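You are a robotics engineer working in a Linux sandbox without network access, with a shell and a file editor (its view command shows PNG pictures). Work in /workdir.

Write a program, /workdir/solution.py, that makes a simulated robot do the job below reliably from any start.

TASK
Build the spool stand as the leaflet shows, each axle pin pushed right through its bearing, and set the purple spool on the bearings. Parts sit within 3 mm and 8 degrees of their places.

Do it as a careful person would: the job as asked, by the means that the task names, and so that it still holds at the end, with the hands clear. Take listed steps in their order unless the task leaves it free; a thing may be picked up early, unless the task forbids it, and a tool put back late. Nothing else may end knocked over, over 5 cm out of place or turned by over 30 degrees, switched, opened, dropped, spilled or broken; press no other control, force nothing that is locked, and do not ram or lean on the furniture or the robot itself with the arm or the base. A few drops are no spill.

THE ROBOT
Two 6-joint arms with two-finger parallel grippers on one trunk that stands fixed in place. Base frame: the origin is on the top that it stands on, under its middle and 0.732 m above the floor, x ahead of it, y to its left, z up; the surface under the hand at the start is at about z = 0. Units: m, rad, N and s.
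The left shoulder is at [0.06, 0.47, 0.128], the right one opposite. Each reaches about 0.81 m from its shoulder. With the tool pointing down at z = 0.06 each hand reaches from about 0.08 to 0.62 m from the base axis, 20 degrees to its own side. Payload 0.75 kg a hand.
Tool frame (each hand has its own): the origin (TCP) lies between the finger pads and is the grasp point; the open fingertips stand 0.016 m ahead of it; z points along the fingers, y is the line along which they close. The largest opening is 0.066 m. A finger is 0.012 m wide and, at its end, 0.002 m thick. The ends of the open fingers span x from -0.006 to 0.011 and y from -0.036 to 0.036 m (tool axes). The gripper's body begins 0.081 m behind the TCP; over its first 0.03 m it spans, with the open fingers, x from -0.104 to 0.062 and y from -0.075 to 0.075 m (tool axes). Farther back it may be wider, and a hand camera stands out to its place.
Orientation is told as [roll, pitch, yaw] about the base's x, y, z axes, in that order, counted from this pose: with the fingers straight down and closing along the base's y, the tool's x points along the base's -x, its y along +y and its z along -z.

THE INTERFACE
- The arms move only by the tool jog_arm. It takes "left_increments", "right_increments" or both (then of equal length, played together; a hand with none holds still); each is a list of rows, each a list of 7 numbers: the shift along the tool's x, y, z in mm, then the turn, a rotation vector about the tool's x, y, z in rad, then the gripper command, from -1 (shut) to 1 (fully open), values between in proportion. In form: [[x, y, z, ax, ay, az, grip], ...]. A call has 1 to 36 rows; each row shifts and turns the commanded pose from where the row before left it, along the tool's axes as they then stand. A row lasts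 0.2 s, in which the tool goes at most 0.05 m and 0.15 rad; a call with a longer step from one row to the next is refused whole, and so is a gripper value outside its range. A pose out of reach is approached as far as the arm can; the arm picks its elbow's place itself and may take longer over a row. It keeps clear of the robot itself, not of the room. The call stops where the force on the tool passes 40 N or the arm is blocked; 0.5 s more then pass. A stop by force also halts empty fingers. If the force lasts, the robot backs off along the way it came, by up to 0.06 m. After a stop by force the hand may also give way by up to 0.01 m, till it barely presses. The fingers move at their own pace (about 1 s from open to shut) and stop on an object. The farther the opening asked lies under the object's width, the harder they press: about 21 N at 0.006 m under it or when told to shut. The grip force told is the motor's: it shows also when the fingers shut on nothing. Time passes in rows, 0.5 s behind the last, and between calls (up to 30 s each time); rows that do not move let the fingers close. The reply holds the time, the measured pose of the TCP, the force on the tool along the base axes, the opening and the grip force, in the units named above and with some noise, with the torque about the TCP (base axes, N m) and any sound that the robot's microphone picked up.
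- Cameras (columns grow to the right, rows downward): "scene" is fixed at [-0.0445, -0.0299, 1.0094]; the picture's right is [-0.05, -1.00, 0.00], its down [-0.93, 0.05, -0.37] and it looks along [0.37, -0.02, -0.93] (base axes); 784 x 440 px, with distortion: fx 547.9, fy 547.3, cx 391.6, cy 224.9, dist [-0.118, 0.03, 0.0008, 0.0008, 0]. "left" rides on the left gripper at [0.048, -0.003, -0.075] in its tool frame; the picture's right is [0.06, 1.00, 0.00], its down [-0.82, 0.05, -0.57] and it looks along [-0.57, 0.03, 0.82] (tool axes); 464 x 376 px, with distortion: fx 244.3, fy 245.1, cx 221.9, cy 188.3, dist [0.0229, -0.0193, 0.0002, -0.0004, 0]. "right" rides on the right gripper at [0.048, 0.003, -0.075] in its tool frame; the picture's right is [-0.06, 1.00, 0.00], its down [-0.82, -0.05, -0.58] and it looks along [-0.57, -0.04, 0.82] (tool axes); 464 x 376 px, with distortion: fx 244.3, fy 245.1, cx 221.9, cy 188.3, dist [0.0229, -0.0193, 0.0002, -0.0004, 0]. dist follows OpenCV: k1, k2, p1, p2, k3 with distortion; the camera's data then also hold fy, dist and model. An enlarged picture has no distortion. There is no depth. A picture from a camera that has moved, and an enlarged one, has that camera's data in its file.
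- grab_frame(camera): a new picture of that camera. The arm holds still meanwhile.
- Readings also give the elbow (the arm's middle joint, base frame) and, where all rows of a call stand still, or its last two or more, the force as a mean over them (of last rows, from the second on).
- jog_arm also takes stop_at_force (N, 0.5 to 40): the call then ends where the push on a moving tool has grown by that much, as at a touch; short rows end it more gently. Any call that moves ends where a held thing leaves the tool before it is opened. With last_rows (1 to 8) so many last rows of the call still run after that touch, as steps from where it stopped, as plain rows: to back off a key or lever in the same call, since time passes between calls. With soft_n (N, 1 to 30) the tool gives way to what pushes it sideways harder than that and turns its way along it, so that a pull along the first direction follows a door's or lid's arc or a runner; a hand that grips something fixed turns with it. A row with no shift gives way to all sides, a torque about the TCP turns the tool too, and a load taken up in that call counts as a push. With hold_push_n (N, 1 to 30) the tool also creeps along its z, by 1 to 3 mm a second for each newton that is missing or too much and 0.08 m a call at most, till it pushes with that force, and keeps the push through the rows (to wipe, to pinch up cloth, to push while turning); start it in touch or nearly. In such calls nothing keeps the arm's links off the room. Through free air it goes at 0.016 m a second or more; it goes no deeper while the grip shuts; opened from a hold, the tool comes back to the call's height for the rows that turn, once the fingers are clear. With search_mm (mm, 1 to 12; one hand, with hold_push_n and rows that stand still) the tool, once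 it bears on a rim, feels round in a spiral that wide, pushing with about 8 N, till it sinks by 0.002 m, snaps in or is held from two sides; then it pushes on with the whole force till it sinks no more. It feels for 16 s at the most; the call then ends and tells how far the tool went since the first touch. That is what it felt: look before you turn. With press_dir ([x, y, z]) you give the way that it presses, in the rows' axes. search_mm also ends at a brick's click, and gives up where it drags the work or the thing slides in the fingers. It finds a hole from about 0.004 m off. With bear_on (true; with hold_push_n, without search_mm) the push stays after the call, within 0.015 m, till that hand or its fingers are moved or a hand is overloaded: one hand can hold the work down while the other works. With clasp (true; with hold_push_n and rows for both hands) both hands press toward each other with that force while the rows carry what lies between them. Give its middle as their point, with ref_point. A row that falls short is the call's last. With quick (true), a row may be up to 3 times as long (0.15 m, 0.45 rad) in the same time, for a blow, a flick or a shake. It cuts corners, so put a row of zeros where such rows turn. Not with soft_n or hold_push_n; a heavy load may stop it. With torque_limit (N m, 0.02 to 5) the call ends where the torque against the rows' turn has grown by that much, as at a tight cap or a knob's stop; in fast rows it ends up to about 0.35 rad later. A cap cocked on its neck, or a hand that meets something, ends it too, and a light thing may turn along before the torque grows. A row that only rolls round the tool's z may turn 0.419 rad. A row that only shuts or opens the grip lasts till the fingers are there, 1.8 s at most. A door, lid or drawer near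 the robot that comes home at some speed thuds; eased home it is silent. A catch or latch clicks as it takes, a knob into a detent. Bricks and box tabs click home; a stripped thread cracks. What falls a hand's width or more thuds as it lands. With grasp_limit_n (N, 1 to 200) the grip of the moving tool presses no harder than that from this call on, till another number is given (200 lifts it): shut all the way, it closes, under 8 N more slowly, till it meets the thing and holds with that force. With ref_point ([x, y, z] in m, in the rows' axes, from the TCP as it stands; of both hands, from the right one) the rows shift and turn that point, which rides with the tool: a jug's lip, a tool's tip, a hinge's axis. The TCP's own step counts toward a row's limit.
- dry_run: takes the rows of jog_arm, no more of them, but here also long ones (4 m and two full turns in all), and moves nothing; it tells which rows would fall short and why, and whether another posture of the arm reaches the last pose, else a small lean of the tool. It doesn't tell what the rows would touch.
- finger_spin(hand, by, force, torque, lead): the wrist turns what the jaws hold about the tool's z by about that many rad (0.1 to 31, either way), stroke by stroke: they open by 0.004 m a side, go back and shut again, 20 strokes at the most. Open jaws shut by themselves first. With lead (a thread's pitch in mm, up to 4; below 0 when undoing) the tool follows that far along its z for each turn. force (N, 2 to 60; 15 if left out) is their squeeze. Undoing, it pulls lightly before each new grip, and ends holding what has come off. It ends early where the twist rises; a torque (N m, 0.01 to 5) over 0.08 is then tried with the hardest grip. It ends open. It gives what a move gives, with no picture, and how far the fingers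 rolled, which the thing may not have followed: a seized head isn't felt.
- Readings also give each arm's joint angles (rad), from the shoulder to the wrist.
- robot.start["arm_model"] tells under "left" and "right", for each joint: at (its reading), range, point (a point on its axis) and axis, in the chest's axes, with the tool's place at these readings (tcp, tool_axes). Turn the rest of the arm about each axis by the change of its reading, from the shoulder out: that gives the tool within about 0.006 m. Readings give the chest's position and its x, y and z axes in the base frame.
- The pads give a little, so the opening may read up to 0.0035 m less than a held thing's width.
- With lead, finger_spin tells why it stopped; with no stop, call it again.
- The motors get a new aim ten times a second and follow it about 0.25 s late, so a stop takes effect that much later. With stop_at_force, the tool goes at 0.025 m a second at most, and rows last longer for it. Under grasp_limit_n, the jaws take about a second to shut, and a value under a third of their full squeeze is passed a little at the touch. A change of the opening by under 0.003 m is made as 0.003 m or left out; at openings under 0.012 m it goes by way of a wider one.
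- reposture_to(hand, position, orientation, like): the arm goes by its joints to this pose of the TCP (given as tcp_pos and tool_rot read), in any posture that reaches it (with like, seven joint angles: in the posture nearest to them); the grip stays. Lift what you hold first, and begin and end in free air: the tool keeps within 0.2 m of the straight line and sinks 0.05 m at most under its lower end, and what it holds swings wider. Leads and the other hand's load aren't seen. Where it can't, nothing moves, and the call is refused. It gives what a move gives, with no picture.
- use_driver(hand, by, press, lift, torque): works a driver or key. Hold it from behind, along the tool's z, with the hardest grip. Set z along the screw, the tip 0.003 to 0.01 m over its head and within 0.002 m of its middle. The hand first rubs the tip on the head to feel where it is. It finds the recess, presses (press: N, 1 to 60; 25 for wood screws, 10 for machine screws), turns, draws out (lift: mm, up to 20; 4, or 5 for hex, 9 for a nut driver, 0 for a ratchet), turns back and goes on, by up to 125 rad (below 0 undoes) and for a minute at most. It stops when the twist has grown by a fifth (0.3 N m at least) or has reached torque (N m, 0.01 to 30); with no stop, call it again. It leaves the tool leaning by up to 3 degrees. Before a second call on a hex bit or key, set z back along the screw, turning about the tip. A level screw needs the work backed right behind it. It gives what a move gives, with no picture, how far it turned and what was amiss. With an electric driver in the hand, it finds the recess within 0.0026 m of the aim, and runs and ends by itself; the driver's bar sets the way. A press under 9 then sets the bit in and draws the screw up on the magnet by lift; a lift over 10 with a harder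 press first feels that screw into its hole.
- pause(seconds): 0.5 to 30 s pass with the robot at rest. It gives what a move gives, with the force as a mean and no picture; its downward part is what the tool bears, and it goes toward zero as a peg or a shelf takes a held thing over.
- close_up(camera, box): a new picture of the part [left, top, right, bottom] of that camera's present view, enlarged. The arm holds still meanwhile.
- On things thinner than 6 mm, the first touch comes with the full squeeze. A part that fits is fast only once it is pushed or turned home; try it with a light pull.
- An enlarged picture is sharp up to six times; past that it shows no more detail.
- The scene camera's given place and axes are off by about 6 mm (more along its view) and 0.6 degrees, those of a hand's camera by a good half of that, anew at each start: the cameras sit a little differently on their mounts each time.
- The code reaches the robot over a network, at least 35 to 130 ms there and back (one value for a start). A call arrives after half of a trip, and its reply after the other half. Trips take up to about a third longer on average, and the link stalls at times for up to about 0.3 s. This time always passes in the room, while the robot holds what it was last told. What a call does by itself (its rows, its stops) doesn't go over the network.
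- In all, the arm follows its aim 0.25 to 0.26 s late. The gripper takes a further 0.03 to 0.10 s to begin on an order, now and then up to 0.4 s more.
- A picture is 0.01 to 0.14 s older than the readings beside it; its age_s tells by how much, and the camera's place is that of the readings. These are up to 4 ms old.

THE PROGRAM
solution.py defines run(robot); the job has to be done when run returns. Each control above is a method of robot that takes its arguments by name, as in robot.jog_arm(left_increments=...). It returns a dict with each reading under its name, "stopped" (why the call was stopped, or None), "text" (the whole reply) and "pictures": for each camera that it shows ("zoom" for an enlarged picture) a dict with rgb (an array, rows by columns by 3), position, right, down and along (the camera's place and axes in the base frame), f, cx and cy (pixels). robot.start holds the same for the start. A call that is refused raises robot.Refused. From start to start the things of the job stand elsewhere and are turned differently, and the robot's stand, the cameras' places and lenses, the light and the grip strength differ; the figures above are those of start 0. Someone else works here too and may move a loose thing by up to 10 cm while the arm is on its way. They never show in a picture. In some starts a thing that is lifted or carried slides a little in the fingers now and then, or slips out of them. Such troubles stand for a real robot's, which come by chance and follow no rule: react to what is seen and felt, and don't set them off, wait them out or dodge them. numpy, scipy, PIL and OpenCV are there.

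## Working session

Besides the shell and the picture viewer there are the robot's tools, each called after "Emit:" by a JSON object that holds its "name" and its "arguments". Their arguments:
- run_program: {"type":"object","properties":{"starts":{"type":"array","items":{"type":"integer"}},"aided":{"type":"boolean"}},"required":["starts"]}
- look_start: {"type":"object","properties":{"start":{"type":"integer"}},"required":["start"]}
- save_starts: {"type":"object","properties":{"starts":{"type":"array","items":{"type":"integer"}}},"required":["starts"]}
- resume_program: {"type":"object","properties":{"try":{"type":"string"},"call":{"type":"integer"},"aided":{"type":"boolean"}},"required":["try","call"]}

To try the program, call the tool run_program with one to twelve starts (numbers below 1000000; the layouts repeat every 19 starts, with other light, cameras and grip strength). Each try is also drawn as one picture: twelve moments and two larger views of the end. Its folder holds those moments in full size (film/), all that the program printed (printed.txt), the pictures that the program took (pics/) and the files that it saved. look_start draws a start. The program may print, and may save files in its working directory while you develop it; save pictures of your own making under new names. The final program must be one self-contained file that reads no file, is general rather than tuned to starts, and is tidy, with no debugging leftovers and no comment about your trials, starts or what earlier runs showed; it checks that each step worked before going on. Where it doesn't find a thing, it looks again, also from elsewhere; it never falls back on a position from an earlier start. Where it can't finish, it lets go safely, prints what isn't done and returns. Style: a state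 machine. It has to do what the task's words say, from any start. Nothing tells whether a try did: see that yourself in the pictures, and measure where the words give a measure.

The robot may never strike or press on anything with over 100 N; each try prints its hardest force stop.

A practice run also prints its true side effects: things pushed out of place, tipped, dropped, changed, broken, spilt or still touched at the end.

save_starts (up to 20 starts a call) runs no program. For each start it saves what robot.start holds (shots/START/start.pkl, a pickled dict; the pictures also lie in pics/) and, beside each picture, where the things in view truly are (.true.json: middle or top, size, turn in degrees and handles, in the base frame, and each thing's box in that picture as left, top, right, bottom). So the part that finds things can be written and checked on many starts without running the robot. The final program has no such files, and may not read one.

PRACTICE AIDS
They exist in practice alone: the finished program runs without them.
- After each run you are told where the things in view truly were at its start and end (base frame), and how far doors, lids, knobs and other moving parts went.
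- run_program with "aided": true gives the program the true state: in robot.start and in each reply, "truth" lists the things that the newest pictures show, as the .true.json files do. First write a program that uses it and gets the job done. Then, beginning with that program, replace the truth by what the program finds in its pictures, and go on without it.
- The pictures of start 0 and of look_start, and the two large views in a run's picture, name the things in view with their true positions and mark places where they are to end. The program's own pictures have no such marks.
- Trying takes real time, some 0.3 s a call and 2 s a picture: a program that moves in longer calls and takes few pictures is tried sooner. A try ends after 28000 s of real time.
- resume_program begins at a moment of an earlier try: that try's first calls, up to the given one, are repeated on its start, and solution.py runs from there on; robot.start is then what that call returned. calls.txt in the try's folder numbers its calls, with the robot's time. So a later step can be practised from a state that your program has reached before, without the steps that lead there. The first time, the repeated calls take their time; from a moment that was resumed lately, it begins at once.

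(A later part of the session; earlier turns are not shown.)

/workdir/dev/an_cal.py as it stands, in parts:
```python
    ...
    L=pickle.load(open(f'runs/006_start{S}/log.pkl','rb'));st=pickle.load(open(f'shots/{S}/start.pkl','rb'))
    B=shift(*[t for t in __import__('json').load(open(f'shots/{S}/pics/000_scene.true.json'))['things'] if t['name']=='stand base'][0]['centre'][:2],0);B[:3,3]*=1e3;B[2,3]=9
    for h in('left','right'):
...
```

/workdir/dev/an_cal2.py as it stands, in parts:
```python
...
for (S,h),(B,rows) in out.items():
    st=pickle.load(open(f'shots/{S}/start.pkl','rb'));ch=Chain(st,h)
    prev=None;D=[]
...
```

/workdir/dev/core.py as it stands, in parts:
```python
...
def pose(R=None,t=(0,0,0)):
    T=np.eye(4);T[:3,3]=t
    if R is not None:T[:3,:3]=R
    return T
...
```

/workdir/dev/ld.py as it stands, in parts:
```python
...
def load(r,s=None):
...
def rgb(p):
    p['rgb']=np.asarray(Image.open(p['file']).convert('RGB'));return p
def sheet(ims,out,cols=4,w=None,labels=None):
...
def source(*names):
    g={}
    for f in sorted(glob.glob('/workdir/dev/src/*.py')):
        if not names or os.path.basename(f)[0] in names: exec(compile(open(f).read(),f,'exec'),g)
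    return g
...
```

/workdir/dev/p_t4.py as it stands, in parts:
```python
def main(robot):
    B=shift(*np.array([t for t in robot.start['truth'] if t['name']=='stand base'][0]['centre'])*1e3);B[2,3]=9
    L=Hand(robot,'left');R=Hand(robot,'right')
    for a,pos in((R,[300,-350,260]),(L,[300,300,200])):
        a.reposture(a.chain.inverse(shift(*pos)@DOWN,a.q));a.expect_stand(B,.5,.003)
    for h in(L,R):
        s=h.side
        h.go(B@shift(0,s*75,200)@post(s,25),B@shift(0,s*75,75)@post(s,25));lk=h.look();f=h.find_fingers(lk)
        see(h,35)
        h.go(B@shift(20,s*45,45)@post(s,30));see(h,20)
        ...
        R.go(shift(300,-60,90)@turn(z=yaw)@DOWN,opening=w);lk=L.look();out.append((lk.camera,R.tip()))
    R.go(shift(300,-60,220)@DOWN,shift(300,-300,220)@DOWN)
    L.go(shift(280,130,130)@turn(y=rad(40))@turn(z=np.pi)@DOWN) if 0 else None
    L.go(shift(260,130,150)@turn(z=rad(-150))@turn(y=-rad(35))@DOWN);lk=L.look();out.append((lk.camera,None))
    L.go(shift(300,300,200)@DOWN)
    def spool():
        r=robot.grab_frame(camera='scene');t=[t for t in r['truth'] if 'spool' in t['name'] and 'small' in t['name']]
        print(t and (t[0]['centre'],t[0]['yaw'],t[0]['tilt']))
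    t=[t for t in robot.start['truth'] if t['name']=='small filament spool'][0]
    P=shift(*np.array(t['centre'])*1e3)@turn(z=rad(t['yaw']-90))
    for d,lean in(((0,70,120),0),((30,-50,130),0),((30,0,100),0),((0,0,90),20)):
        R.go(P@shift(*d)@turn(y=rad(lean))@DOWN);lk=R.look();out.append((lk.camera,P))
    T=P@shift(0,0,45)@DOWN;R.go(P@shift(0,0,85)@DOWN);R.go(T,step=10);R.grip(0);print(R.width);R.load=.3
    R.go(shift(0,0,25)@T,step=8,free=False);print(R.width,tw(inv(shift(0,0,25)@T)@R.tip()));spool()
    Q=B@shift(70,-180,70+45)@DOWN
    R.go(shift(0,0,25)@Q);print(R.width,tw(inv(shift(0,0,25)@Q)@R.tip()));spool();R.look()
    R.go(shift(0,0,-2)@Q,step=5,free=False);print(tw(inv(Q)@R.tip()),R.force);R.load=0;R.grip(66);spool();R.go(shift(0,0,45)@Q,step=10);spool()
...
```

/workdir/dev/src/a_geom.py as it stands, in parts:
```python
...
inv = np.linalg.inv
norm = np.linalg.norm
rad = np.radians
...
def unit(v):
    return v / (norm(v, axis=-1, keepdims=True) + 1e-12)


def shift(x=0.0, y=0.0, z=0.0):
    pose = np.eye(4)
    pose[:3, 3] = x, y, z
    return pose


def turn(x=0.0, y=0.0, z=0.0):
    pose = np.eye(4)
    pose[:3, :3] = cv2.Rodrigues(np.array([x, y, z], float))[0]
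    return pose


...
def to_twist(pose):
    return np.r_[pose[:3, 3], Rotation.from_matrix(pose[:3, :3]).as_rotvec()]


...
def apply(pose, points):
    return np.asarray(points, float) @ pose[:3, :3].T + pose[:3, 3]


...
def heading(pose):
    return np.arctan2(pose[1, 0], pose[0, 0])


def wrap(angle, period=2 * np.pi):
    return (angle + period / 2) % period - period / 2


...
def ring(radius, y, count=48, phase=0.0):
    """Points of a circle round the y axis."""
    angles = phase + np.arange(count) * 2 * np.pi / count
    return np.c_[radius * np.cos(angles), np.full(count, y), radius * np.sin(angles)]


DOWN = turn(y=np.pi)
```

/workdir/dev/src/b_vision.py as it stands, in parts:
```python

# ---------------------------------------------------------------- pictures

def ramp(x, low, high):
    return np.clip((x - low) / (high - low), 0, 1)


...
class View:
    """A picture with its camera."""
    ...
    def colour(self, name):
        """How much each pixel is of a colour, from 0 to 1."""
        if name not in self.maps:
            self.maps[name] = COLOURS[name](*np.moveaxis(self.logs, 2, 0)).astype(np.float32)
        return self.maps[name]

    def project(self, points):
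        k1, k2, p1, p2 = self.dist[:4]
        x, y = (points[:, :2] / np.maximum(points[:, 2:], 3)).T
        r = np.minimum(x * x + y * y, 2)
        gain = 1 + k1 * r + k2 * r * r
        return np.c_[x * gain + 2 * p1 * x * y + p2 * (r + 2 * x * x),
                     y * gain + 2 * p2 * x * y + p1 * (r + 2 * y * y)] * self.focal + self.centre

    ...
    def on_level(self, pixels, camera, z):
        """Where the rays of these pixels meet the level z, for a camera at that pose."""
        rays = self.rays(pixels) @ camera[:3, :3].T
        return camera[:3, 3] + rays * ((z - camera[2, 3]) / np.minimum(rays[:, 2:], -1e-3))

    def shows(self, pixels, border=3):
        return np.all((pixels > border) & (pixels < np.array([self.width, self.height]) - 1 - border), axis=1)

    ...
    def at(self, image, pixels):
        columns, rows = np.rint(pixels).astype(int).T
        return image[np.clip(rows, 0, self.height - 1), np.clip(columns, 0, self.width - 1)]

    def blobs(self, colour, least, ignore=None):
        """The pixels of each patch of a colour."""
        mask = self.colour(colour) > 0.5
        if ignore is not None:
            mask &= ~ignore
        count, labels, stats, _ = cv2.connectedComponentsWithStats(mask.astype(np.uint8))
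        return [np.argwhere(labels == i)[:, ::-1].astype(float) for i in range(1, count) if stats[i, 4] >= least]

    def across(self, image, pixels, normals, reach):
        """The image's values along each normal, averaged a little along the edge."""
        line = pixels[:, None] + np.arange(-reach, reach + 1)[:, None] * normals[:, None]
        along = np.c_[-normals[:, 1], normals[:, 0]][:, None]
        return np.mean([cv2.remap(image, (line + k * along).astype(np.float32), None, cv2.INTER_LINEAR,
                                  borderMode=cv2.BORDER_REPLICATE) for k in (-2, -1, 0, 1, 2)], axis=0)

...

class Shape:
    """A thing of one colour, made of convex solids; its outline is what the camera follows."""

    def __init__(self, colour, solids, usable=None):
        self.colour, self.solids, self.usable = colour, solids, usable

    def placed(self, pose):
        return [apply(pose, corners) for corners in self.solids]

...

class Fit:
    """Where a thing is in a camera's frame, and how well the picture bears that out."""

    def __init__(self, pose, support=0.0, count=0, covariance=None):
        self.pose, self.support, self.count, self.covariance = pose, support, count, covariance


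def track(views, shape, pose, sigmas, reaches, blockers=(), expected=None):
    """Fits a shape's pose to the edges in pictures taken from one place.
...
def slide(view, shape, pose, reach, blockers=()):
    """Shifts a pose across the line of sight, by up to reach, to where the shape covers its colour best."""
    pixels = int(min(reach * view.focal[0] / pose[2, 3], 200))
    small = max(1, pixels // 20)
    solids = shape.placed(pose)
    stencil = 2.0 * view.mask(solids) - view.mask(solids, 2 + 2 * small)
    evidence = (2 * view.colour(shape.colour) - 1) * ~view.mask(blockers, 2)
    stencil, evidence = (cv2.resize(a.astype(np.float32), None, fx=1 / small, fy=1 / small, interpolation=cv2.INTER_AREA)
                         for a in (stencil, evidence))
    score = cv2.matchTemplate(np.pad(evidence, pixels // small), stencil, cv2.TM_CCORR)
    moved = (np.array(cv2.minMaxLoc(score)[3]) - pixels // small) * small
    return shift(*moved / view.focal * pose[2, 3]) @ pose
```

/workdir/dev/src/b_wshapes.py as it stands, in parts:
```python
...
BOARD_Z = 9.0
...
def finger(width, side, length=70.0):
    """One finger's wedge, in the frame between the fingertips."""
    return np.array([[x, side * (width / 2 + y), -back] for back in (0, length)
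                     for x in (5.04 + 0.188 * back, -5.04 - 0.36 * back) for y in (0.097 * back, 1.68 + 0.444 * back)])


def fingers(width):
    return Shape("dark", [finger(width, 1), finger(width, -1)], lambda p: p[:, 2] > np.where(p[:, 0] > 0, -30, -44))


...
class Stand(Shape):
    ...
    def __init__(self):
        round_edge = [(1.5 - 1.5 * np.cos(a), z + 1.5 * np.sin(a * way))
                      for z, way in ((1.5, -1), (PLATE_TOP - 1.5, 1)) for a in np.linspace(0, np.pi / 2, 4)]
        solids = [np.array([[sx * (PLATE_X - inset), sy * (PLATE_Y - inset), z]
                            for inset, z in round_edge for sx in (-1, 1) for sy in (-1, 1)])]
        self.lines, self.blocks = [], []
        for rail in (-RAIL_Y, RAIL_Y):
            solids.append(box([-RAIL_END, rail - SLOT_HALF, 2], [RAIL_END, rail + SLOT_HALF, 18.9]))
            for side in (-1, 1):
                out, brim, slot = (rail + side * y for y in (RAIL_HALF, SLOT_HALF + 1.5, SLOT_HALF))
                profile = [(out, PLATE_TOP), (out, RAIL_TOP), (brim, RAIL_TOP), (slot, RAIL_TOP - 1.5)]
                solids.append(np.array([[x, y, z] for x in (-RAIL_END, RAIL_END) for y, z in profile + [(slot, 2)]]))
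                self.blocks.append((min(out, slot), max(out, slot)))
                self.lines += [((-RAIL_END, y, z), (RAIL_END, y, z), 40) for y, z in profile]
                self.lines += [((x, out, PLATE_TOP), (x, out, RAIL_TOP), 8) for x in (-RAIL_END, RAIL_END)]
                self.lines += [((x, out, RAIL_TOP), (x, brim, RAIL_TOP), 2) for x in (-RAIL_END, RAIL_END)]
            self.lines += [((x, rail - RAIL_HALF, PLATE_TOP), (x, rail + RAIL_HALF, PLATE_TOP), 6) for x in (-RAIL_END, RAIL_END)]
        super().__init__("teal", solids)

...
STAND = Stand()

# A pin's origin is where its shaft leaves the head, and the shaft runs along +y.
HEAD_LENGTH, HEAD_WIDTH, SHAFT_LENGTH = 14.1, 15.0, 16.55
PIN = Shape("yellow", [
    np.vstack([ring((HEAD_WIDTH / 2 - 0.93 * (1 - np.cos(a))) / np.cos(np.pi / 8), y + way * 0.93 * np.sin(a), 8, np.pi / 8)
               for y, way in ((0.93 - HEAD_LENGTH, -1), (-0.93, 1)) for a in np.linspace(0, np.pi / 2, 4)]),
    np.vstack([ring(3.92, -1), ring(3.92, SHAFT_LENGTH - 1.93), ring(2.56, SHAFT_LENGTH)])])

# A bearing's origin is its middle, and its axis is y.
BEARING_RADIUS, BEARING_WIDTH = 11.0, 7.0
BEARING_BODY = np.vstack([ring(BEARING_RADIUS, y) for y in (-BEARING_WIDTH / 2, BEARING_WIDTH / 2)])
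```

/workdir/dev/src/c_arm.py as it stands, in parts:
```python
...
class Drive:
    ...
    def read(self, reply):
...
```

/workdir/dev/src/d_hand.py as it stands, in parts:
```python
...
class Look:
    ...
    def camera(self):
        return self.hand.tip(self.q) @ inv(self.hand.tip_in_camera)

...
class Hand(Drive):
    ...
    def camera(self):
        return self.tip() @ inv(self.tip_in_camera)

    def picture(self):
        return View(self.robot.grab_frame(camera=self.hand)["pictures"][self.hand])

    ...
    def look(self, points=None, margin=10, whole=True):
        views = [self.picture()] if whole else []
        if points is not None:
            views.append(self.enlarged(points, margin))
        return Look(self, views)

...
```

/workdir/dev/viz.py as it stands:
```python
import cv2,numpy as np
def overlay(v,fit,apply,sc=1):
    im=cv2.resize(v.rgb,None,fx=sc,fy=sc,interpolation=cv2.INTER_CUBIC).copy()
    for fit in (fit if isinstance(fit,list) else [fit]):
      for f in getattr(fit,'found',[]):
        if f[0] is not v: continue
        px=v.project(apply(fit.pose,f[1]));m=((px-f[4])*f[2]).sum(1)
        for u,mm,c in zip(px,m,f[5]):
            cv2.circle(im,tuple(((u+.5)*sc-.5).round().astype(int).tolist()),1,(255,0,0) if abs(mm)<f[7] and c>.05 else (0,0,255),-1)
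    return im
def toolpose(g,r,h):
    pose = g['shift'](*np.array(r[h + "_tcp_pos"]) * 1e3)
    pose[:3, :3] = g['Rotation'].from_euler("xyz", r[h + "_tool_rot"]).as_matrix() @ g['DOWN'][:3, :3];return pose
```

View /tmp/a.png

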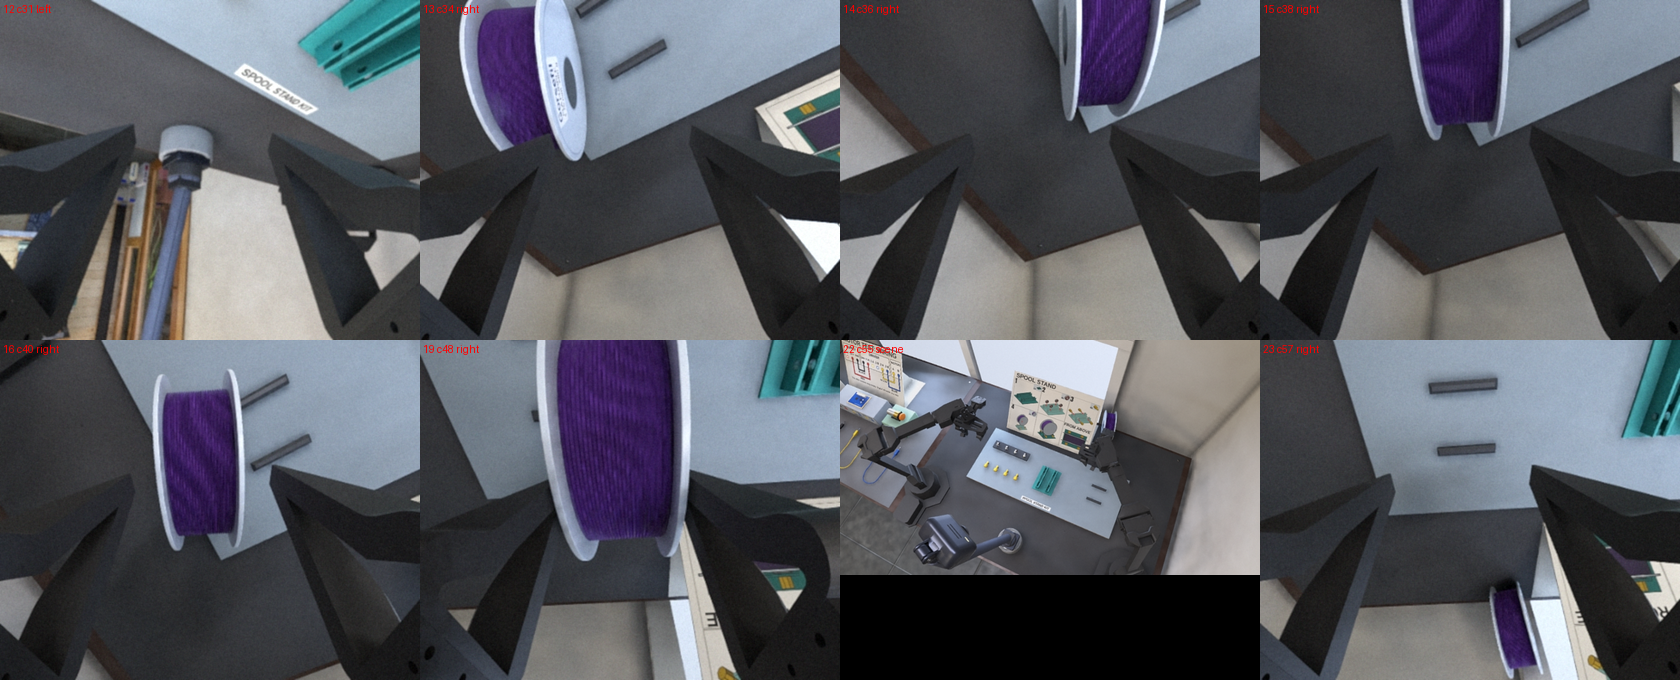

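```bash
cd /workdir; cp -r dev/src dev/src_old; python3 - <<'E'
import re
p='dev/src/a_geom.py';s=open(p).read()
s=s.replace('''DOWN = turn(y=np.pi)
''','''DOWN = turn(y=np.pi)


def posture(facing, lean=0):
    """A hand over its fingertips: its camera faces that way (degrees), and its body leans by that much the same way."""
    return turn(z=rad(facing)) @ turn(y=rad(lean)) @ DOWN
''')
open(p,'w').write(s)
p='dev/src/b_vision.py';s=open(p).read()
a=s.index('    def blobs(');b=s.index('    def across(')
s=s[:a]+'''    def patches(self, colour, hidden, join):
        """A mask for each patch of a colour; bits that lie within join pixels of each other count as one."""
        mask = (self.colour(colour) > 0.5) & ~hidden
        count, labels = cv2.connectedComponents(cv2.dilate(mask.astype(np.uint8), np.ones((join, join))))
        sizes = np.bincount(labels[mask], minlength=count)
        return [mask & (labels == i) for i in np.argsort(-sizes)[:40] if sizes[i] >= 12]

'''+s[b:]
a=s.index('class Shape:');b=s.index('class Fit:')
s=s[:a]+'''def middle_of(mask):
    moments = cv2.moments(mask.view(np.uint8), True)
    return np.array([moments["m10"], moments["m01"]]) / max(moments["m00"], 1)


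def rim_of(view, corners, pose, spacing=4.0):
    """Points along a convex solid's outline: in its own frame, in the picture, and their outward normals there."""
    pixels = view.project(apply(pose, corners))
    first = cv2.convexHull(pixels.astype(np.float32), returnPoints=False)[:, 0]
    second = np.roll(first, -1)
    lengths = np.minimum(norm(pixels[second] - pixels[first], axis=1), 900)
    ends = np.cumsum(lengths)
    marks = np.arange(spacing / 2, ends[-1], spacing)
    side = np.searchsorted(ends, marks)
    part = ((ends[side] - marks) / lengths[side])[:, None]
    points = corners[first[side]] * part + corners[second[side]] * (1 - part)
    way = unit(pixels[second[side]] - pixels[first[side]])
    return points, view.project(apply(pose, points)), np.c_[way[:, 1], -way[:, 0]]


class Shape:
    """A thing of one colour, made of convex solids; its outline is what the camera follows.

    rests are the poses in which it can lie on a level, and usable picks the outline's points that count.
    """

    def __init__(self, colour, solids, rests=(), usable=None):
        self.colour, self.solids, self.rests, self.usable = colour, solids, rests, usable

    def placed(self, pose):
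        return [apply(pose, corners) for corners in self.solids]

    def parts(self, eye):
        """The solids that show the colour to that eye, and those of another colour that stand in front of them."""
        return self.solids, []

    def region(self, view, pose):
        shown, covered = (view.mask([apply(pose, c) for c in solids]) for solids in self.parts(inv(pose)[:3, 3]))
        return shown & ~covered

    def outline(self, view, pose):
        """Points of the outline in the thing's frame, with outward normals in the picture."""
        solids, covers = self.parts(inv(pose)[:3, 3])
        placed, points, normals = [apply(pose, corners) for corners in solids + covers], [], []
        for i, corners in enumerate(solids + covers):
            own, pixels, out = rim_of(view, corners, pose)
            beside = view.at(view.mask(placed[:i] + placed[i + 1:]), pixels + 2 * out)
            keep, sign = (~beside, 1) if i < len(solids) else (beside, -1)
            points.append(own[keep])
            normals.append(sign * out[keep])
        points, normals = np.vstack(points), np.vstack(normals)
        keep = self.usable(points) if self.usable else np.ones(len(points), bool)
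        return points[keep], normals[keep], np.ones(keep.sum(), bool)

    edges = outline


'''+s[b:]
s=s.replace('''    solids = shape.placed(pose)
    stencil = 2.0 * view.mask(solids) - view.mask(solids, 2 + 2 * small)
''','''    region = shape.region(view, pose)
    stencil = 2.0 * region - cv2.dilate(region.view(np.uint8), np.ones((5 + 4 * small,) * 2))
''')
open(p,'w').write(s)
p='dev/src/b_wshapes.py';s=open(p).read()
s=s.replace('finger(width, -1)], lambda p:','finger(width, -1)],\n                 usable=lambda p:')
s=s.replace('super().__init__("teal", solids)','super().__init__("teal", solids, [turn(z=rad(a)) for a in range(-90, 90, 15)])')
a=s.index('# A pin\'s origin')
s=s[:a]+'''# A pin's origin is where its shaft leaves the head, and the shaft runs along +y.
HEAD_LENGTH, HEAD_WIDTH, SHAFT_LENGTH = 14.1, 15.0, 16.55
HEAD = np.vstack([ring((HEAD_WIDTH / 2 - 0.93 * (1 - np.cos(a))) / np.cos(np.pi / 8), y + way * 0.93 * np.sin(a), 8, np.pi / 8)
                  for y, way in ((0.93 - HEAD_LENGTH, -1), (-0.93, 1)) for a in np.linspace(0, np.pi / 2, 4)])
SHAFT = np.vstack([ring(3.92, -1), ring(3.92, SHAFT_LENGTH - 1.93), ring(2.56, SHAFT_LENGTH)])
PIN = Shape("yellow", [HEAD, SHAFT], [shift(z=HEAD_WIDTH / 2) @ turn(z=rad(a)) for a in range(0, 360, 15)]
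            + [shift(z=HEAD_LENGTH) @ turn(z=rad(a)) @ turn(x=np.pi / 2) for a in (0, 22)])

# The origin of a bearing and of the spool is its middle, and its axis is y.
BEARING_RADIUS, BEARING_WIDTH = 11.0, 7.0
SPOOL_RADIUS, SPOOL_WIDTH, FLANGE = 70.0, 50.0, 3.0


def cylinder(radius, low, high):
    return np.vstack([ring(radius, low), ring(radius, high)])


class Bearing(Shape):
    """Known by the red seal on the face that is turned to the camera."""
    g = dict(ro=9.3, ri=6.0, y=3.3)

    def __init__(self):
        super().__init__("red", [cylinder(BEARING_RADIUS, -BEARING_WIDTH / 2, BEARING_WIDTH / 2)],
                         [shift(z=BEARING_RADIUS) @ turn(z=rad(a)) for a in range(-90, 90, 15)]
                         + [shift(z=BEARING_WIDTH / 2) @ turn(x=np.pi / 2)])

    def parts(self, eye):
        face = np.copysign(self.g["y"], eye[1])
        return [ring(self.g["ro"], face)], [ring(self.g["ri"], face)]


class Spool(Shape):
    """Known by the purple winding, part of which the nearer flange hides."""
    g = dict(r=60.0, inner=22.0, R=70.0)

    def __init__(self):
        super().__init__("purple", [cylinder(SPOOL_RADIUS, -SPOOL_WIDTH / 2, SPOOL_WIDTH / 2)],
                         [shift(z=SPOOL_RADIUS) @ turn(z=rad(a)) for a in range(-90, 90, 10)])

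    def parts(self, eye):
        inner, side = self.g["inner"], np.sign(eye[1])
        flange = cylinder(self.g["R"], side * inner, side * SPOOL_WIDTH / 2)
        return [cylinder(self.g["r"], -inner, inner)], [flange] if abs(eye[1]) > inner else []


BEARING, SPOOL = Bearing(), Spool()
'''
open(p,'w').write(s)
E
cat > /tmp/x.py <<'E'
import sys,json;sys.path.insert(0,'dev')
from ld import *
from viz import *
G=source('a','b','c');globals().update(G)
def tw(T): return (to_twist(T)*[1,1,1,57.3,57.3,57.3]).round(1)
st,log,P=load(12,5);cams=pickle.load(open('runs/012_start5/cams.pkl','rb'))
S=[(View(rgb(P[i])),c) for i,c in zip((13,14,15,16),[c for c in cams if c[1] is not None][4:])]
def cost(shape,S,sig,reach):
    out=[];fs=[]
    for v,T in S:
        f=track([v],shape,T,sig,reach);fs.append(f);ff=f.found[0]
        m=((v.project(apply(f.pose,ff[1]))-ff[4])*ff[2]).sum(1)+f.swell
        out.append(np.average(np.minimum(m**2,2),weights=ff[5]+1e-6))
    return np.mean(out),fs
SS=[(v,inv(c[0])@c[1]) for v,c in S]
for r in (56,58,59,60,61,62,63):
  for inner in (21.5,22,22.5):
    SPOOL.g=dict(r=r,inner=inner,R=70)
    c,fs=cost(SPOOL,SS,[8,8,1,.01,.01,.1],[8,5,3,2,2,1])
    print(r,inner,round(c,3),[round(f.support,2) for f in fs],[tw(inv(T)@f.pose)[[0,1,2,5]] for (v,T),f in zip(SS,fs)])
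E
export OMP_NUM_THREADS=1; python3 /tmp/x.py
```

```text
56 21.5 0.227 [np.float64(0.87), np.float64(0.99), np.float64(0.85), np.float64(0.72)] [array([-1.7, -1.4,  1.1, -1.2]), array([ 1.6,  0.7,  1.1, -0.4]), array([ 1.5, -0.3,  1.5,  0.3]), array([-1. , -0.3,  1.8,  0.1])]
56 22 0.243 [np.float64(0.85), np.float64(0.99), np.float64(0.94), np.float64(0.72)] [array([-1.9, -1.1,  0.7, -1. ]), array([ 2.1,  0.5,  0.5, -0.4]), array([ 2.1, -0.1,  0.7,  0.2]), array([-1.7, -0.3,  0.7, -0. ])]
56 22.5 0.423 [np.float64(0.85), np.float64(0.99), np.float64(0.59), np.float64(0.79)] [array([-2.1, -0.9,  0.2, -1. ]), array([ 2.7,  0.4, -0. , -0.6]), array([ 1.6,  0.6,  1. , -0.6]), array([-1.4,  0.4,  1.3, -0.2])]
58 21.5 0.121 [np.float64(0.89), np.float64(0.99), np.float64(0.96), np.float64(0.86)] [array([-0.1, -0.8,  0.5, -0.4]), array([-0. ,  0.2,  0.6, -0.1]), array([-0.5, -0. ,  1.3, -0.2]), array([ 0.1, -0.4,  0.3,  0.1])]
58 22 0.115 [np.float64(0.9), np.float64(1.0), np.float64(0.94), np.float64(0.87)] [array([-0.3, -0.5,  0.1, -0.4]), array([ 0.5,  0.1,  0. , -0.2]), array([ 0.4,  0. ,  0.2, -0.1]), array([ 0. , -0.4,  0.1,  0.1])]
58 22.5 0.212 [np.float64(0.88), np.float64(0.97), np.float64(0.88), np.float64(0.9)] [array([-0.5, -0.3, -0.3, -0.3]), array([ 1.1, -0.1, -0.6, -0.3]), array([-0.2,  0.8,  0.9, -0.1]), array([0.1, 0.5, 0.2, 0.1])]
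59 21.5 0.186 [np.float64(0.88), np.float64(0.99), np.float64(0.89), np.float64(0.71)] [array([ 0.6, -0.5,  0.1, -0. ]), array([-0.8, -0. ,  0.4,  0.1]), array([-1. , -0. ,  0.7, -0.1]), array([ 0.8, -0.3, -0.1,  0.1])]
59 22 0.285 [np.float64(0.9), np.float64(0.97), np.float64(0.78), np.float64(0.82)] [array([ 0.4, -0.3, -0.3, -0. ]), array([-0.2, -0.2, -0.2, -0. ]), array([-1.2,  0.4,  0.4, -0.9]), array([ 0.4, -0.3, -0.9,  0.1])]
59 22.5 0.251 [np.float64(0.91), np.float64(0.99), np.float64(0.88), np.float64(0.75)] [array([ 0.2, -0. , -0.6,  0. ]), array([ 0.4, -0.3, -0.9, -0.2]), array([-1. ,  0.8,  0.5, -0.2]), array([ 0.9,  0.5, -0.1,  0.4])]
60 21.5 0.165 [np.float64(0.88), np.float64(1.0), np.float64(0.91), np.float64(0.65)] [array([ 1.4, -0.2, -0.1,  0.3]), array([-1.6, -0.3,  0.1,  0.2]), array([-1.9,  0.1,  0.4, -0.2]), array([ 2.1, -0.1,  0.2,  0.4])]
60 22 0.309 [np.float64(0.86), np.float64(1.0), np.float64(0.8), np.float64(0.68)] [array([ 1.1, -0. , -0.7,  0.3]), array([-1. , -0.4, -0.5,  0.1]), array([-2.7,  0.7,  0.8, -1.1]), array([2.4, 0.5, 0.6, 0.9])]
60 22.5 0.212 [np.float64(0.86), np.float64(0.97), np.float64(0.84), np.float64(0.73)] [array([ 0.9,  0.2, -1.1,  0.4]), array([-0.5, -0.5, -1.2,  0. ]), array([-1.7,  0.8,  0. , -0.4]), array([ 2. ,  0.7, -0.1,  0.5])]
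61 21.5 0.24 [np.float64(0.82), np.float64(0.99), np.float64(0.89), np.float64(0.65)] [array([ 2.1,  0.1, -0.4,  0.6]), array([-2.4, -0.5, -0.1,  0.4]), array([-2.8,  0.2,  0.2, -0.4]), array([3.6, 0.5, 0.8, 1.2])]
61 22 0.295 [np.float64(0.85), np.float64(1.0), np.float64(0.86), np.float64(0.67)] [array([ 1.9,  0.3, -0.9,  0.7]), array([-1.8, -0.6, -0.8,  0.3]), array([-3.3,  0.7,  0.4, -1.1]), array([3.3, 0.6, 0.4, 0.9])]
61 22.5 0.376 [np.float64(0.86), np.float64(0.69), np.float64(0.84), np.float64(0.73)] [array([ 1.7,  0.6, -1.4,  0.8]), array([-2. , -0.1, -0.7,  0. ]), array([-2.5,  0.8, -0.3, -0.4]), array([ 2.9,  0.7, -0.3,  0.6])]
62 21.5 0.231 [np.float64(0.79), np.float64(1.0), np.float64(0.91), np.float64(0.67)] [array([ 2.9,  0.4, -0.7,  1. ]), array([-3.2, -0.7, -0.5,  0.6]), array([-3.6,  0.2, -0.1, -0.5]), array([4.5, 0.6, 0.7, 1.3])]
62 22 0.311 [np.float64(0.81), np.float64(0.99), np.float64(0.86), np.float64(0.72)] [array([ 2.7,  0.7, -1.2,  1.1]), array([-2.6, -0.8, -1.1,  0.4]), array([-4.1,  0.7,  0.1, -1. ]), array([4.2, 0.6, 0. , 1.1])]
62 22.5 0.426 [np.float64(0.84), np.float64(0.69), np.float64(0.83), np.float64(0.69)] [array([ 2.4,  0.9, -1.7,  1.2]), array([-3. , -0.2, -0.8, -0. ]), array([-3.3,  0.8, -0.8, -0.6]), array([ 3.8,  0.8, -0.6,  0.8])]
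63 21.5 0.311 [np.float64(0.78), np.float64(0.99), np.float64(0.84), np.float64(0.69)] [array([ 3.7,  0.8, -0.9,  1.3]), array([-3.9, -0.9, -0.7,  0.7]), array([-5.7,  0.7,  0.5, -1.3]), array([5.4, 0.7, 0.4, 1.4])]
63 22 0.411 [np.float64(0.77), np.float64(0.82), np.float64(0.88), np.float64(0.68)] [array([ 3.4,  1. , -1.4,  1.4]), array([-3.9, -0.7, -0.8,  0.2]), array([-4.8,  0.8, -0.1, -0.7]), array([ 5.1,  0.7, -0.2,  1.2])]
63 22.5 0.466 [np.float64(0.77), np.float64(0.65), np.float64(0.87), np.float64(0.67)] [array([ 3.2,  1.3, -1.9,  1.6]), array([-3.9, -0.1, -0.9,  0.5]), array([-4. ,  0.9, -1.1, -0.6]), array([ 4.7,  0.8, -0.8,  0.8])]
```

```bash
cd /workdir; sed -i 's/g = dict(r=60.0/g = dict(r=58.0/' dev/src/b_wshapes.py; export OMP_NUM_THREADS=1; python3 - <<'E'
import sys;sys.path.insert(0,'dev')
from ld import *
st,log,P=load(9,0);print([(i,p['call'],p['camera'],p['zoom']) for i,p in enumerate(P)])
sheet([rgb(P[i])['rgb'] for i in (3,4,10,11,17,18,24,25)],'/tmp/a.png',4,420,(3,4,10,11,17,18,24,25))
E
```

```text
[(0, 4, 'left', False), (1, 5, 'left', False), (2, 7, 'left', False), (3, 9, 'left', False), (4, 10, 'left', True), (5, 16, 'left', False), (6, 17, 'left', True), (7, 23, 'left', False), (8, 24, 'left', True), (9, 25, 'scene', False), (10, 27, 'left', False), (11, 28, 'left', True), (12, 34, 'left', False), (13, 35, 'left', True), (14, 41, 'left', False), (15, 42, 'left', True), (16, 43, 'scene', False), (17, 45, 'left', False), (18, 46, 'left', True), (19, 53, 'left', False), (20, 54, 'left', True), (21, 65, 'left', False), (22, 66, 'left', True), (23, 67, 'scene', False), (24, 69, 'left', False), (25, 70, 'left', True), (26, 82, 'left', False), (27, 83, 'left', True), (28, 94, 'left', False), (29, 95, 'left', True), (30, 96, 'scene', False), (31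, 98, 'left', False), (32, 99, 'left', True)]
```

View /tmp/a.png

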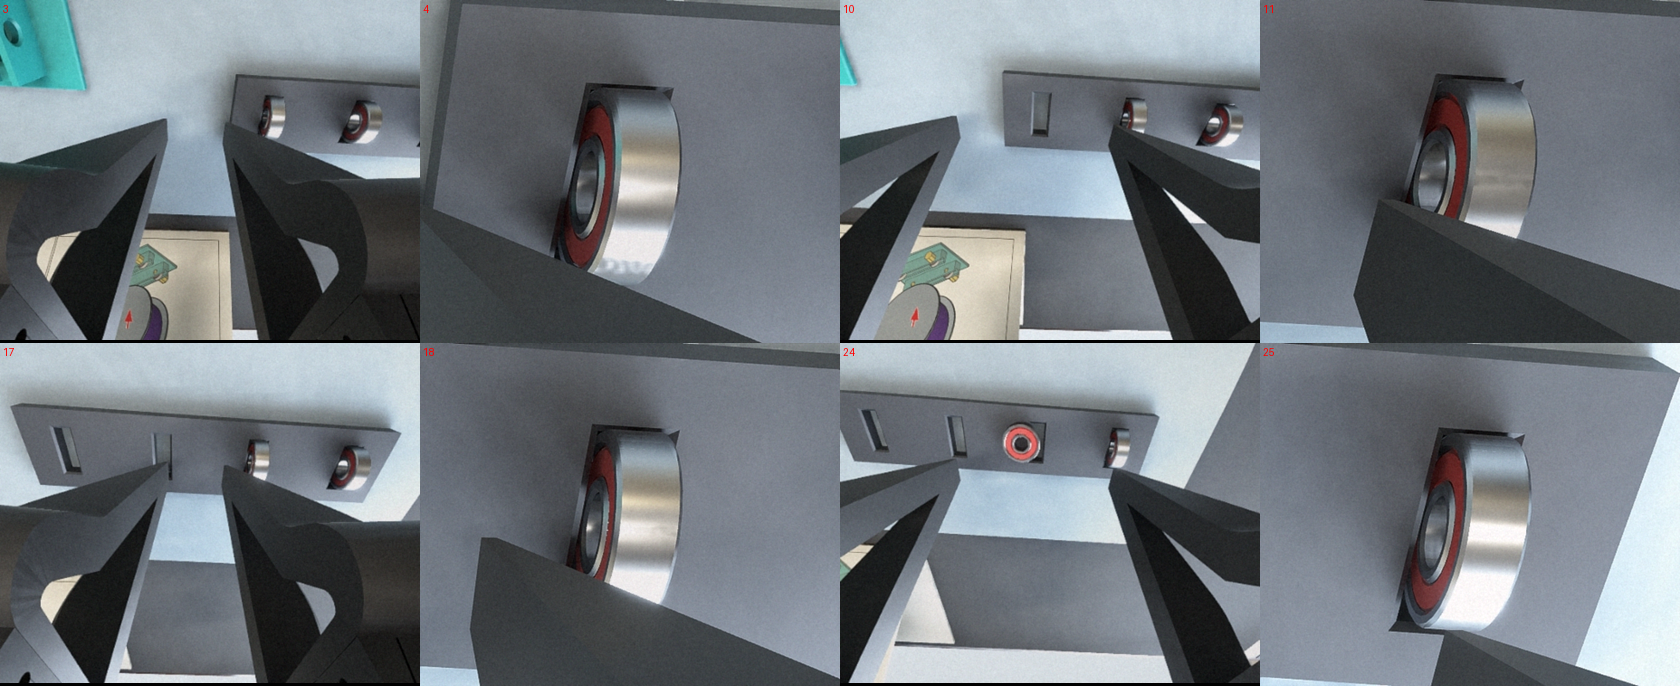

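```bash
cd /workdir; export OMP_NUM_THREADS=1; python3 - <<'E'
p='dev/src/b_vision.py';s=open(p).read()
s+='''

def resting(pose, across, up, tilt, spin):
    """Sigmas along and about a thing's own axes, from those along and about the level's."""
    share = pose[:3, :3].T ** 2
    return np.sqrt(np.r_[share @ np.square([across, across, up]), share @ np.square([tilt, tilt, spin])])


class Look:
    """Pictures from one place, with the camera's pose in the world and the solids that block its view."""

    def __init__(self, view, camera, blockers=()):
        self.view, self.views, self.camera, self.blockers = view, [view], camera, list(blockers)

    def blocked_by(self, solids):
        return self.blockers + [apply(inv(self.camera), corners) for corners in solids]

    def find(self, shape, place, sigmas, reaches, sweep=0, hidden_by=()):
        """Fits a shape that is expected at a place of the world, after a sweep over that many mm round it."""
        expected, blockers = inv(self.camera) @ place, self.blocked_by(hidden_by)
        first = slide(self.view, shape, expected, sweep, blockers) if sweep else expected
        fit = track(self.views, shape, first, sigmas, reaches, blockers, expected)
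        fit.place = self.camera @ fit.pose
        return fit

    def spot(self, shape, level, least=0.5):
        """The places of all things of a shape, the best match first; level gives the ground's height at a point, or None."""
        view, hidden, found = self.view, self.view.mask(self.blockers, 3), []
        for patch in view.patches(shape.colour, hidden, 5):
            matches = [self.match(shape, rest, patch, hidden, level) for rest in shape.rests]
            found.append(max(matches, key=lambda match: match[0]))
        return [(overlap, place) for overlap, place in sorted(found, key=lambda match: -match[0]) if overlap > least]

    def match(self, shape, rest, patch, hidden, level):
        """Lays a shape, resting in a given way, over a patch; tells how well the two overlap, and where it is then."""
        view, middle = self.view, middle_of(patch)
        ground = level(view.on_level([middle], self.camera, rest[2, 3])[0])
        if ground is None:
            return 0.0, None
        height = ground + rest[2, 3]
        aim = view.on_level([middle], self.camera, height)[0]
        place = shift(aim[0], aim[1], ground) @ rest
        for _ in range(3):
            region = shape.region(view, inv(self.camera) @ place) & ~hidden
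            if not 0.2 < np.count_nonzero(region) / np.count_nonzero(patch) < 5:
                return 0.0, None
            place = shift(*aim - view.on_level([middle_of(region)], self.camera, height)[0]) @ place
        return np.count_nonzero(region & patch) / np.count_nonzero(region | patch), place

    def top_view(self, points, hidden_by=()):
        """The brightness, as a logarithm, at a grid of points of the world; nan where they are not seen."""
        inside = apply(inv(self.camera), points.reshape(-1, 3))
        pixels = self.view.project(inside)
        seen = self.view.shows(pixels) & (inside[:, 2] > 0.7 * norm(inside[:, :2], axis=1))
        seen &= ~self.view.at(self.view.mask(self.blocked_by(hidden_by), 4), pixels)
        return np.where(seen, self.view.at(self.view.logs.mean(2), pixels), np.nan).reshape(points.shape[:2])


def grid(half_x, half_y, step):
    """Points of a level sheet round the origin, as rows by columns by 3."""
    x, y = np.meshgrid(*(np.arange(-(half // step), half // step + 1) * step for half in (half_x, half_y)), indexing="ij")
    return np.stack([x, y, 0 * x], axis=2).astype(float)


def inside(points, half_x, half_y):
    return (np.abs(points[..., 0]) <= half_x) & (np.abs(points[..., 1]) <= half_y)


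def best_place(evidence, points, stencil):
    """Where on a grid of points a stencil fits the evidence best: its score and that point."""
    stencil = stencil.astype(np.float32)
    score = cv2.filter2D(np.nan_to_num(evidence).astype(np.float32), -1, stencil, borderType=cv2.BORDER_CONSTANT)
    return score.max() / stencil[stencil > 0].sum(), points.reshape(-1, 3)[score.argmax()]
'''
open(p,'w').write(s)
p='dev/src/b_wshapes.py';s=open(p).read()
s+='''

BOARD_X, BOARD_Y = 145.0, 350.0
CHOCK_X, CHOCK_HALF, CHOCK_Y, CHOCK_TOP = 33.5, 4.5, 35.0, 6.0


def find_board(look):
    """The light kit board on the darker table: how clearly it shows, and the pose of its top."""
    points, sheet, found = grid(500, 700, 4) + [350, 0, BOARD_Z], grid(400, 400, 4), []
    light = look.top_view(points)
    edges = np.nan_to_num(light - np.nanmedian(light)).astype(np.float32)
    edges = np.clip(cv2.GaussianBlur(edges, (0, 0), 0.7) - cv2.GaussianBlur(edges, (0, 0), 3), -0.15, 0.15) / 0.15
    for angle in rad(np.arange(-45, 46)):
        own = apply(turn(z=-angle), sheet)
        rims = [inside(own, BOARD_X + more, BOARD_Y + more) * 1.0 for more in (-10, 0, 10)]
        score, point = best_place(edges, points, 2 * rims[1] - rims[0] - rims[2])
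        found.append((score / 2, shift(*point) @ turn(z=angle)))
    return max(found, key=lambda item: item[0])


def darkness(light):
    """1 where a top view of the board shows something dark, 0 on the bare board, nan where it shows nothing."""
    return ramp(np.nanpercentile(light, 70) - light, 0.35, 0.65)


def find_chocks(dark, points):
    """The middle between the two dark chocks, from the darkness at a 2 mm grid of points along the board's axes."""
    sheet = grid(CHOCK_X + 14, CHOCK_Y + 10, 2)
    sheet[..., 0] = np.abs(sheet[..., 0]) - CHOCK_X
    bars, around = inside(sheet, CHOCK_HALF, CHOCK_Y), inside(sheet, CHOCK_HALF + 8, CHOCK_Y + 8)
    return best_place(dark, points, bars - (around & ~bars) * 0.6)
'''
open(p,'w').write(s)
E
cat > dev/t_scene.py <<'E'
import sys,json,time;sys.path.insert(0,'dev')
from ld import *
from viz import *
G=source('a','b','c');globals().update(G)
def tw(T): return (to_twist(T)*[1,1,1,57.3,57.3,57.3]).round(1)
for S in map(int,sys.argv[1:] or range(19)):
    st=pickle.load(open(f'shots/{S}/start.pkl','rb'));v=View(st['pictures']['scene']);lk=Look(v,v.pose)
    tr=json.load(open(f'shots/{S}/pics/000_scene.true.json'))['things']
    T=lambda n:[t for t in tr if t['name']==n]
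    t0=time.time();sc,B=find_board(lk);t1=time.time()
    def level(p):
        q=apply(inv(B),p)
        return None if not(-BOARD_X-100<q[0]<BOARD_X+30 and abs(q[1])<BOARD_Y+100) else BOARD_Z if inside(q,BOARD_X,BOARD_Y) else 0.
    e=B[:2,3]-np.array(T('stand kit board')[0]['centre'][:2])*1e3
    o=f'{S} board {sc:.2f} {e.round()} {np.degrees(heading(B)):.0f}'
    for nm,sh in(('stand base',STAND),('small filament spool',SPOOL)):
        o+=' | '+nm[:5]
        for ov,P in lk.spot(sh,level,.25):
            f=lk.find(sh,P,resting(P,10,1,.01,.2),[10,7,5,4,3])
            t=T(nm);d=(f.place[:2,3]-np.array(t[0]['centre'][:2])*1e3-e).round() if t else None
            o+=f' ov{ov:.2f} s{f.support:.2f} {d} {np.degrees(wrap(heading(f.place)-rad(t[0]["yaw"]-90*(sh is SPOOL)),np.pi)) if t else 0:.0f}'
    o+=' | pins '+' '.join(f'{ov:.2f}/{np.degrees(heading(P)):.0f}' for ov,P in lk.spot(PIN,level,.25))
    print(o,f'{t1-t0:.1f} {time.time()-t1:.1f}')
E
python3 dev/t_scene.py
```

```text
0 board 0.83 [5. 3.] 0 | stand ov0.99 s1.00 [-1.  0.] -90 | small ov0.89 s0.95 [0. 0.] -0 | pins 0.72/-90 0.72/-90 0.69/-75 0.64/-90 2.1 2.0Traceback (most recent call last):
  File "/workdir/dev/t_scene.py", line 14, in <module>
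    e=B[:2,3]-np.array(T('stand kit board')[0]['centre'][:2])*1e3
                       ~~~~~~~~~~~~~~~~~~~~^^^
IndexError: list index out of range
```

```bash
cd /workdir; export OMP_NUM_THREADS=1; cat > dev/layouts.py <<'E'
BX=dict(zip(range(19),[(315,25),(215,25),(265,-25),(215,25),(215,-25),(315,-25),(265,-25),(315,25),(215,-25),(265,-25),(265,25),(365,-25),(215,-25),(365,-25),(315,25),(265,-25),(365,25),(215,25),(215,25)]))
SP=dict(zip(range(19),[(57,-239,7),(57,-309,-26),(21,-151,127),(12,-258,8),(11,-166,-97),(33,-314,66),(48,-144,165),(113,-245,0),(15,-166,61),(24,-131,85),(9,-125,104),(112,-97,174),(-21,-297,-171),(43,-168,-153),(0,-249,-14),(1,-206,-21),(13,-267,-161),(55,-165,-14),(105,-264,-83)]))
E
python3 - <<'E'
s=open('dev/t_scene.py').read()
s=s.replace("from viz import *","from viz import *\nfrom layouts import *")
s=s.replace("np.array(T('stand kit board')[0]['centre'][:2])*1e3","BX[S]-[10,0]")
s=s.replace("t=T(nm);d=(f.place[:2,3]-np.array(t[0]['centre'][:2])*1e3-e).round() if t else None","t=SP[S] if sh is SPOOL else (0,0,90);d=(f.place[:2,3]-BX[S]-t[:2]-e).round()")
s=s.replace('rad(t[0]["yaw"]-90*(sh is SPOOL)),np.pi)) if t else 0:','rad(t[2]-90),np.pi)):')
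open('dev/t_scene.py','w').write(s)
E
python3 dev/t_scene.py
```

```text
0 board 0.83 [5. 3.] 0 | stand ov0.99 s1.00 [-1.  0.] 0 | small ov0.89 s0.95 [0. 0.] -0 | pins 0.72/-90 0.72/-90 0.69/-75 0.64/-90 1.8 3.3
1 board 0.66 [ 5. 11.] -1 | stand ov0.97 s0.98 [-1. -0.] -0 | small ov0.84 s0.97 [-5.  3.] -1 | pins 0.25/0 1.7 1.4
2 board 0.77 [ 3. -3.] 1 | stand ov0.96 s1.00 [-2.  1.] 1 | small ov0.85 s0.95 [1. 0.] -0 | pins 0.86/-90 0.84/-90 0.83/-90 0.82/-90 1.3 1.5
3 board 0.66 [ 5. 11.] 0 | stand ov0.99 s1.00 [-3. -2.] -0 | small ov0.60 s0.52 [-4. 13.] 4 | pins 0.82/-90 0.81/-90 0.81/-90 0.74/-105 1.5 1.5
4 board 0.60 [-7. -3.] 1 | stand ov0.98 s1.00 [-1.  1.] 0 | small ov0.88 s0.96 [1. 3.] -0 | pins 0.65/22 0.65/0 0.45/0 0.41/22 2.0 1.8
5 board 0.49 [ 5. 13.] 0 | stand ov0.98 s1.00 [-1. -7.] 0 | small ov0.47 s0.40 [ 19. -19.] -2 | pins 0.65/0 0.64/-90 0.64/-105 0.64/-90 1.3 2.0
6 board 0.58 [  3. -15.] 1 | stand ov0.90 s0.86 [-2.  3.] 0 | small ov0.45 s0.20 [ 1. -5.] 0 | pins 0.41/-90 0.41/22 0.38/22 0.37/-90 2.8 2.2
7 board 0.56 [-3.  7.] 0 | stand ov0.89 s0.87 [1. 0.] 1 | small ov0.83 s1.00 [5. 1.] 1 | pins 0.86/-90 0.84/-90 0.83/-90 0.80/-90 1.5 1.9
8 board 0.73 [ 5. -7.] -1 | stand ov0.99 s1.00 [1. 1.] -0 | small ov0.91 s1.00 [-0.  1.] -0 | pins 0.75/-90 0.73/-90 0.72/0 0.70/22 1.5 1.4
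9 board 0.74 [-5.  9.] 1 | stand ov0.97 s0.98 [1. 0.] 1 | small ov0.86 s1.00 [ 4. -1.] 0 | pins 0.84/-90 0.84/-90 0.81/-90 0.77/-90 1.6 1.6
10 board 0.77 [-5.  7.] 0 | stand ov0.98 s1.00 [-0. -1.] 0 | small ov0.82 s1.00 [-0. -2.] -0 | pins 0.78/-90 0.73/-90 0.73/-90 0.67/-90 2.0 2.0
11 board 0.62 [11. -3.] 1 | stand ov0.61 s0.45 [-28.  -2.] 1 | small ov0.85 s0.97 [1. 0.] -1 | pins 0.75/-90 0.72/-90 0.70/-90 0.65/0 2.5 1.4
12 board 0.41 [13.  1.] 1 | stand ov0.95 s0.94 [-5. -7.] 0 | small ov0.89 s0.93 [  2. -20.] 2 | pins 0.72/-90 0.69/-90 0.55/-60 0.41/0 1.2 1.5
13 board 0.65 [3. 9.] 0 | stand ov0.66 s0.46 [-28.   1.] 1 | small ov0.64 s0.53 [  8. -13.] -4 | pins 0.76/-90 0.75/-90 0.74/-90 0.72/-90 1.6 1.5
14 board 0.67 [17.  3.] 0 | stand ov0.92 s0.85 [-3.  1.] -0 | small | pins 0.89/-90 0.87/-90 0.85/-90 0.84/-90 1.9 1.6
15 board 0.60 [-13.   1.] -1 | stand ov0.98 s0.88 [-2. -2.] -0 | small ov0.82 s0.95 [-1. -7.] -1 | pins 0.86/-90 0.85/-90 0.79/-90 0.75/-90 1.2 3.4
16 board 0.54 [ -1. -17.] 0 | stand ov0.97 s0.81 [-1. -2.] -0 | small ov0.70 s0.73 [ 2. -4.] -1 | pins 0.87/-90 0.86/-90 0.85/-90 0.84/-90 1.8 1.8
17 board 0.79 [5. 3.] 1 | stand ov0.97 s0.98 [-1. -0.] 1 | small ov0.78 s0.94 [ 3. -1.] 0 | pins 0.85/-90 0.84/-90 0.83/-90 0.81/-90 1.9 1.5
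18 board 0.72 [-3.  7.] 0 | stand ov0.98 s0.92 [-2. -1.] -0 | small ov0.86 s0.95 [-1. -3.] -1 | pins 0.81/-90 0.79/-90 0.78/-90 0.78/22 1.9 1.8
```

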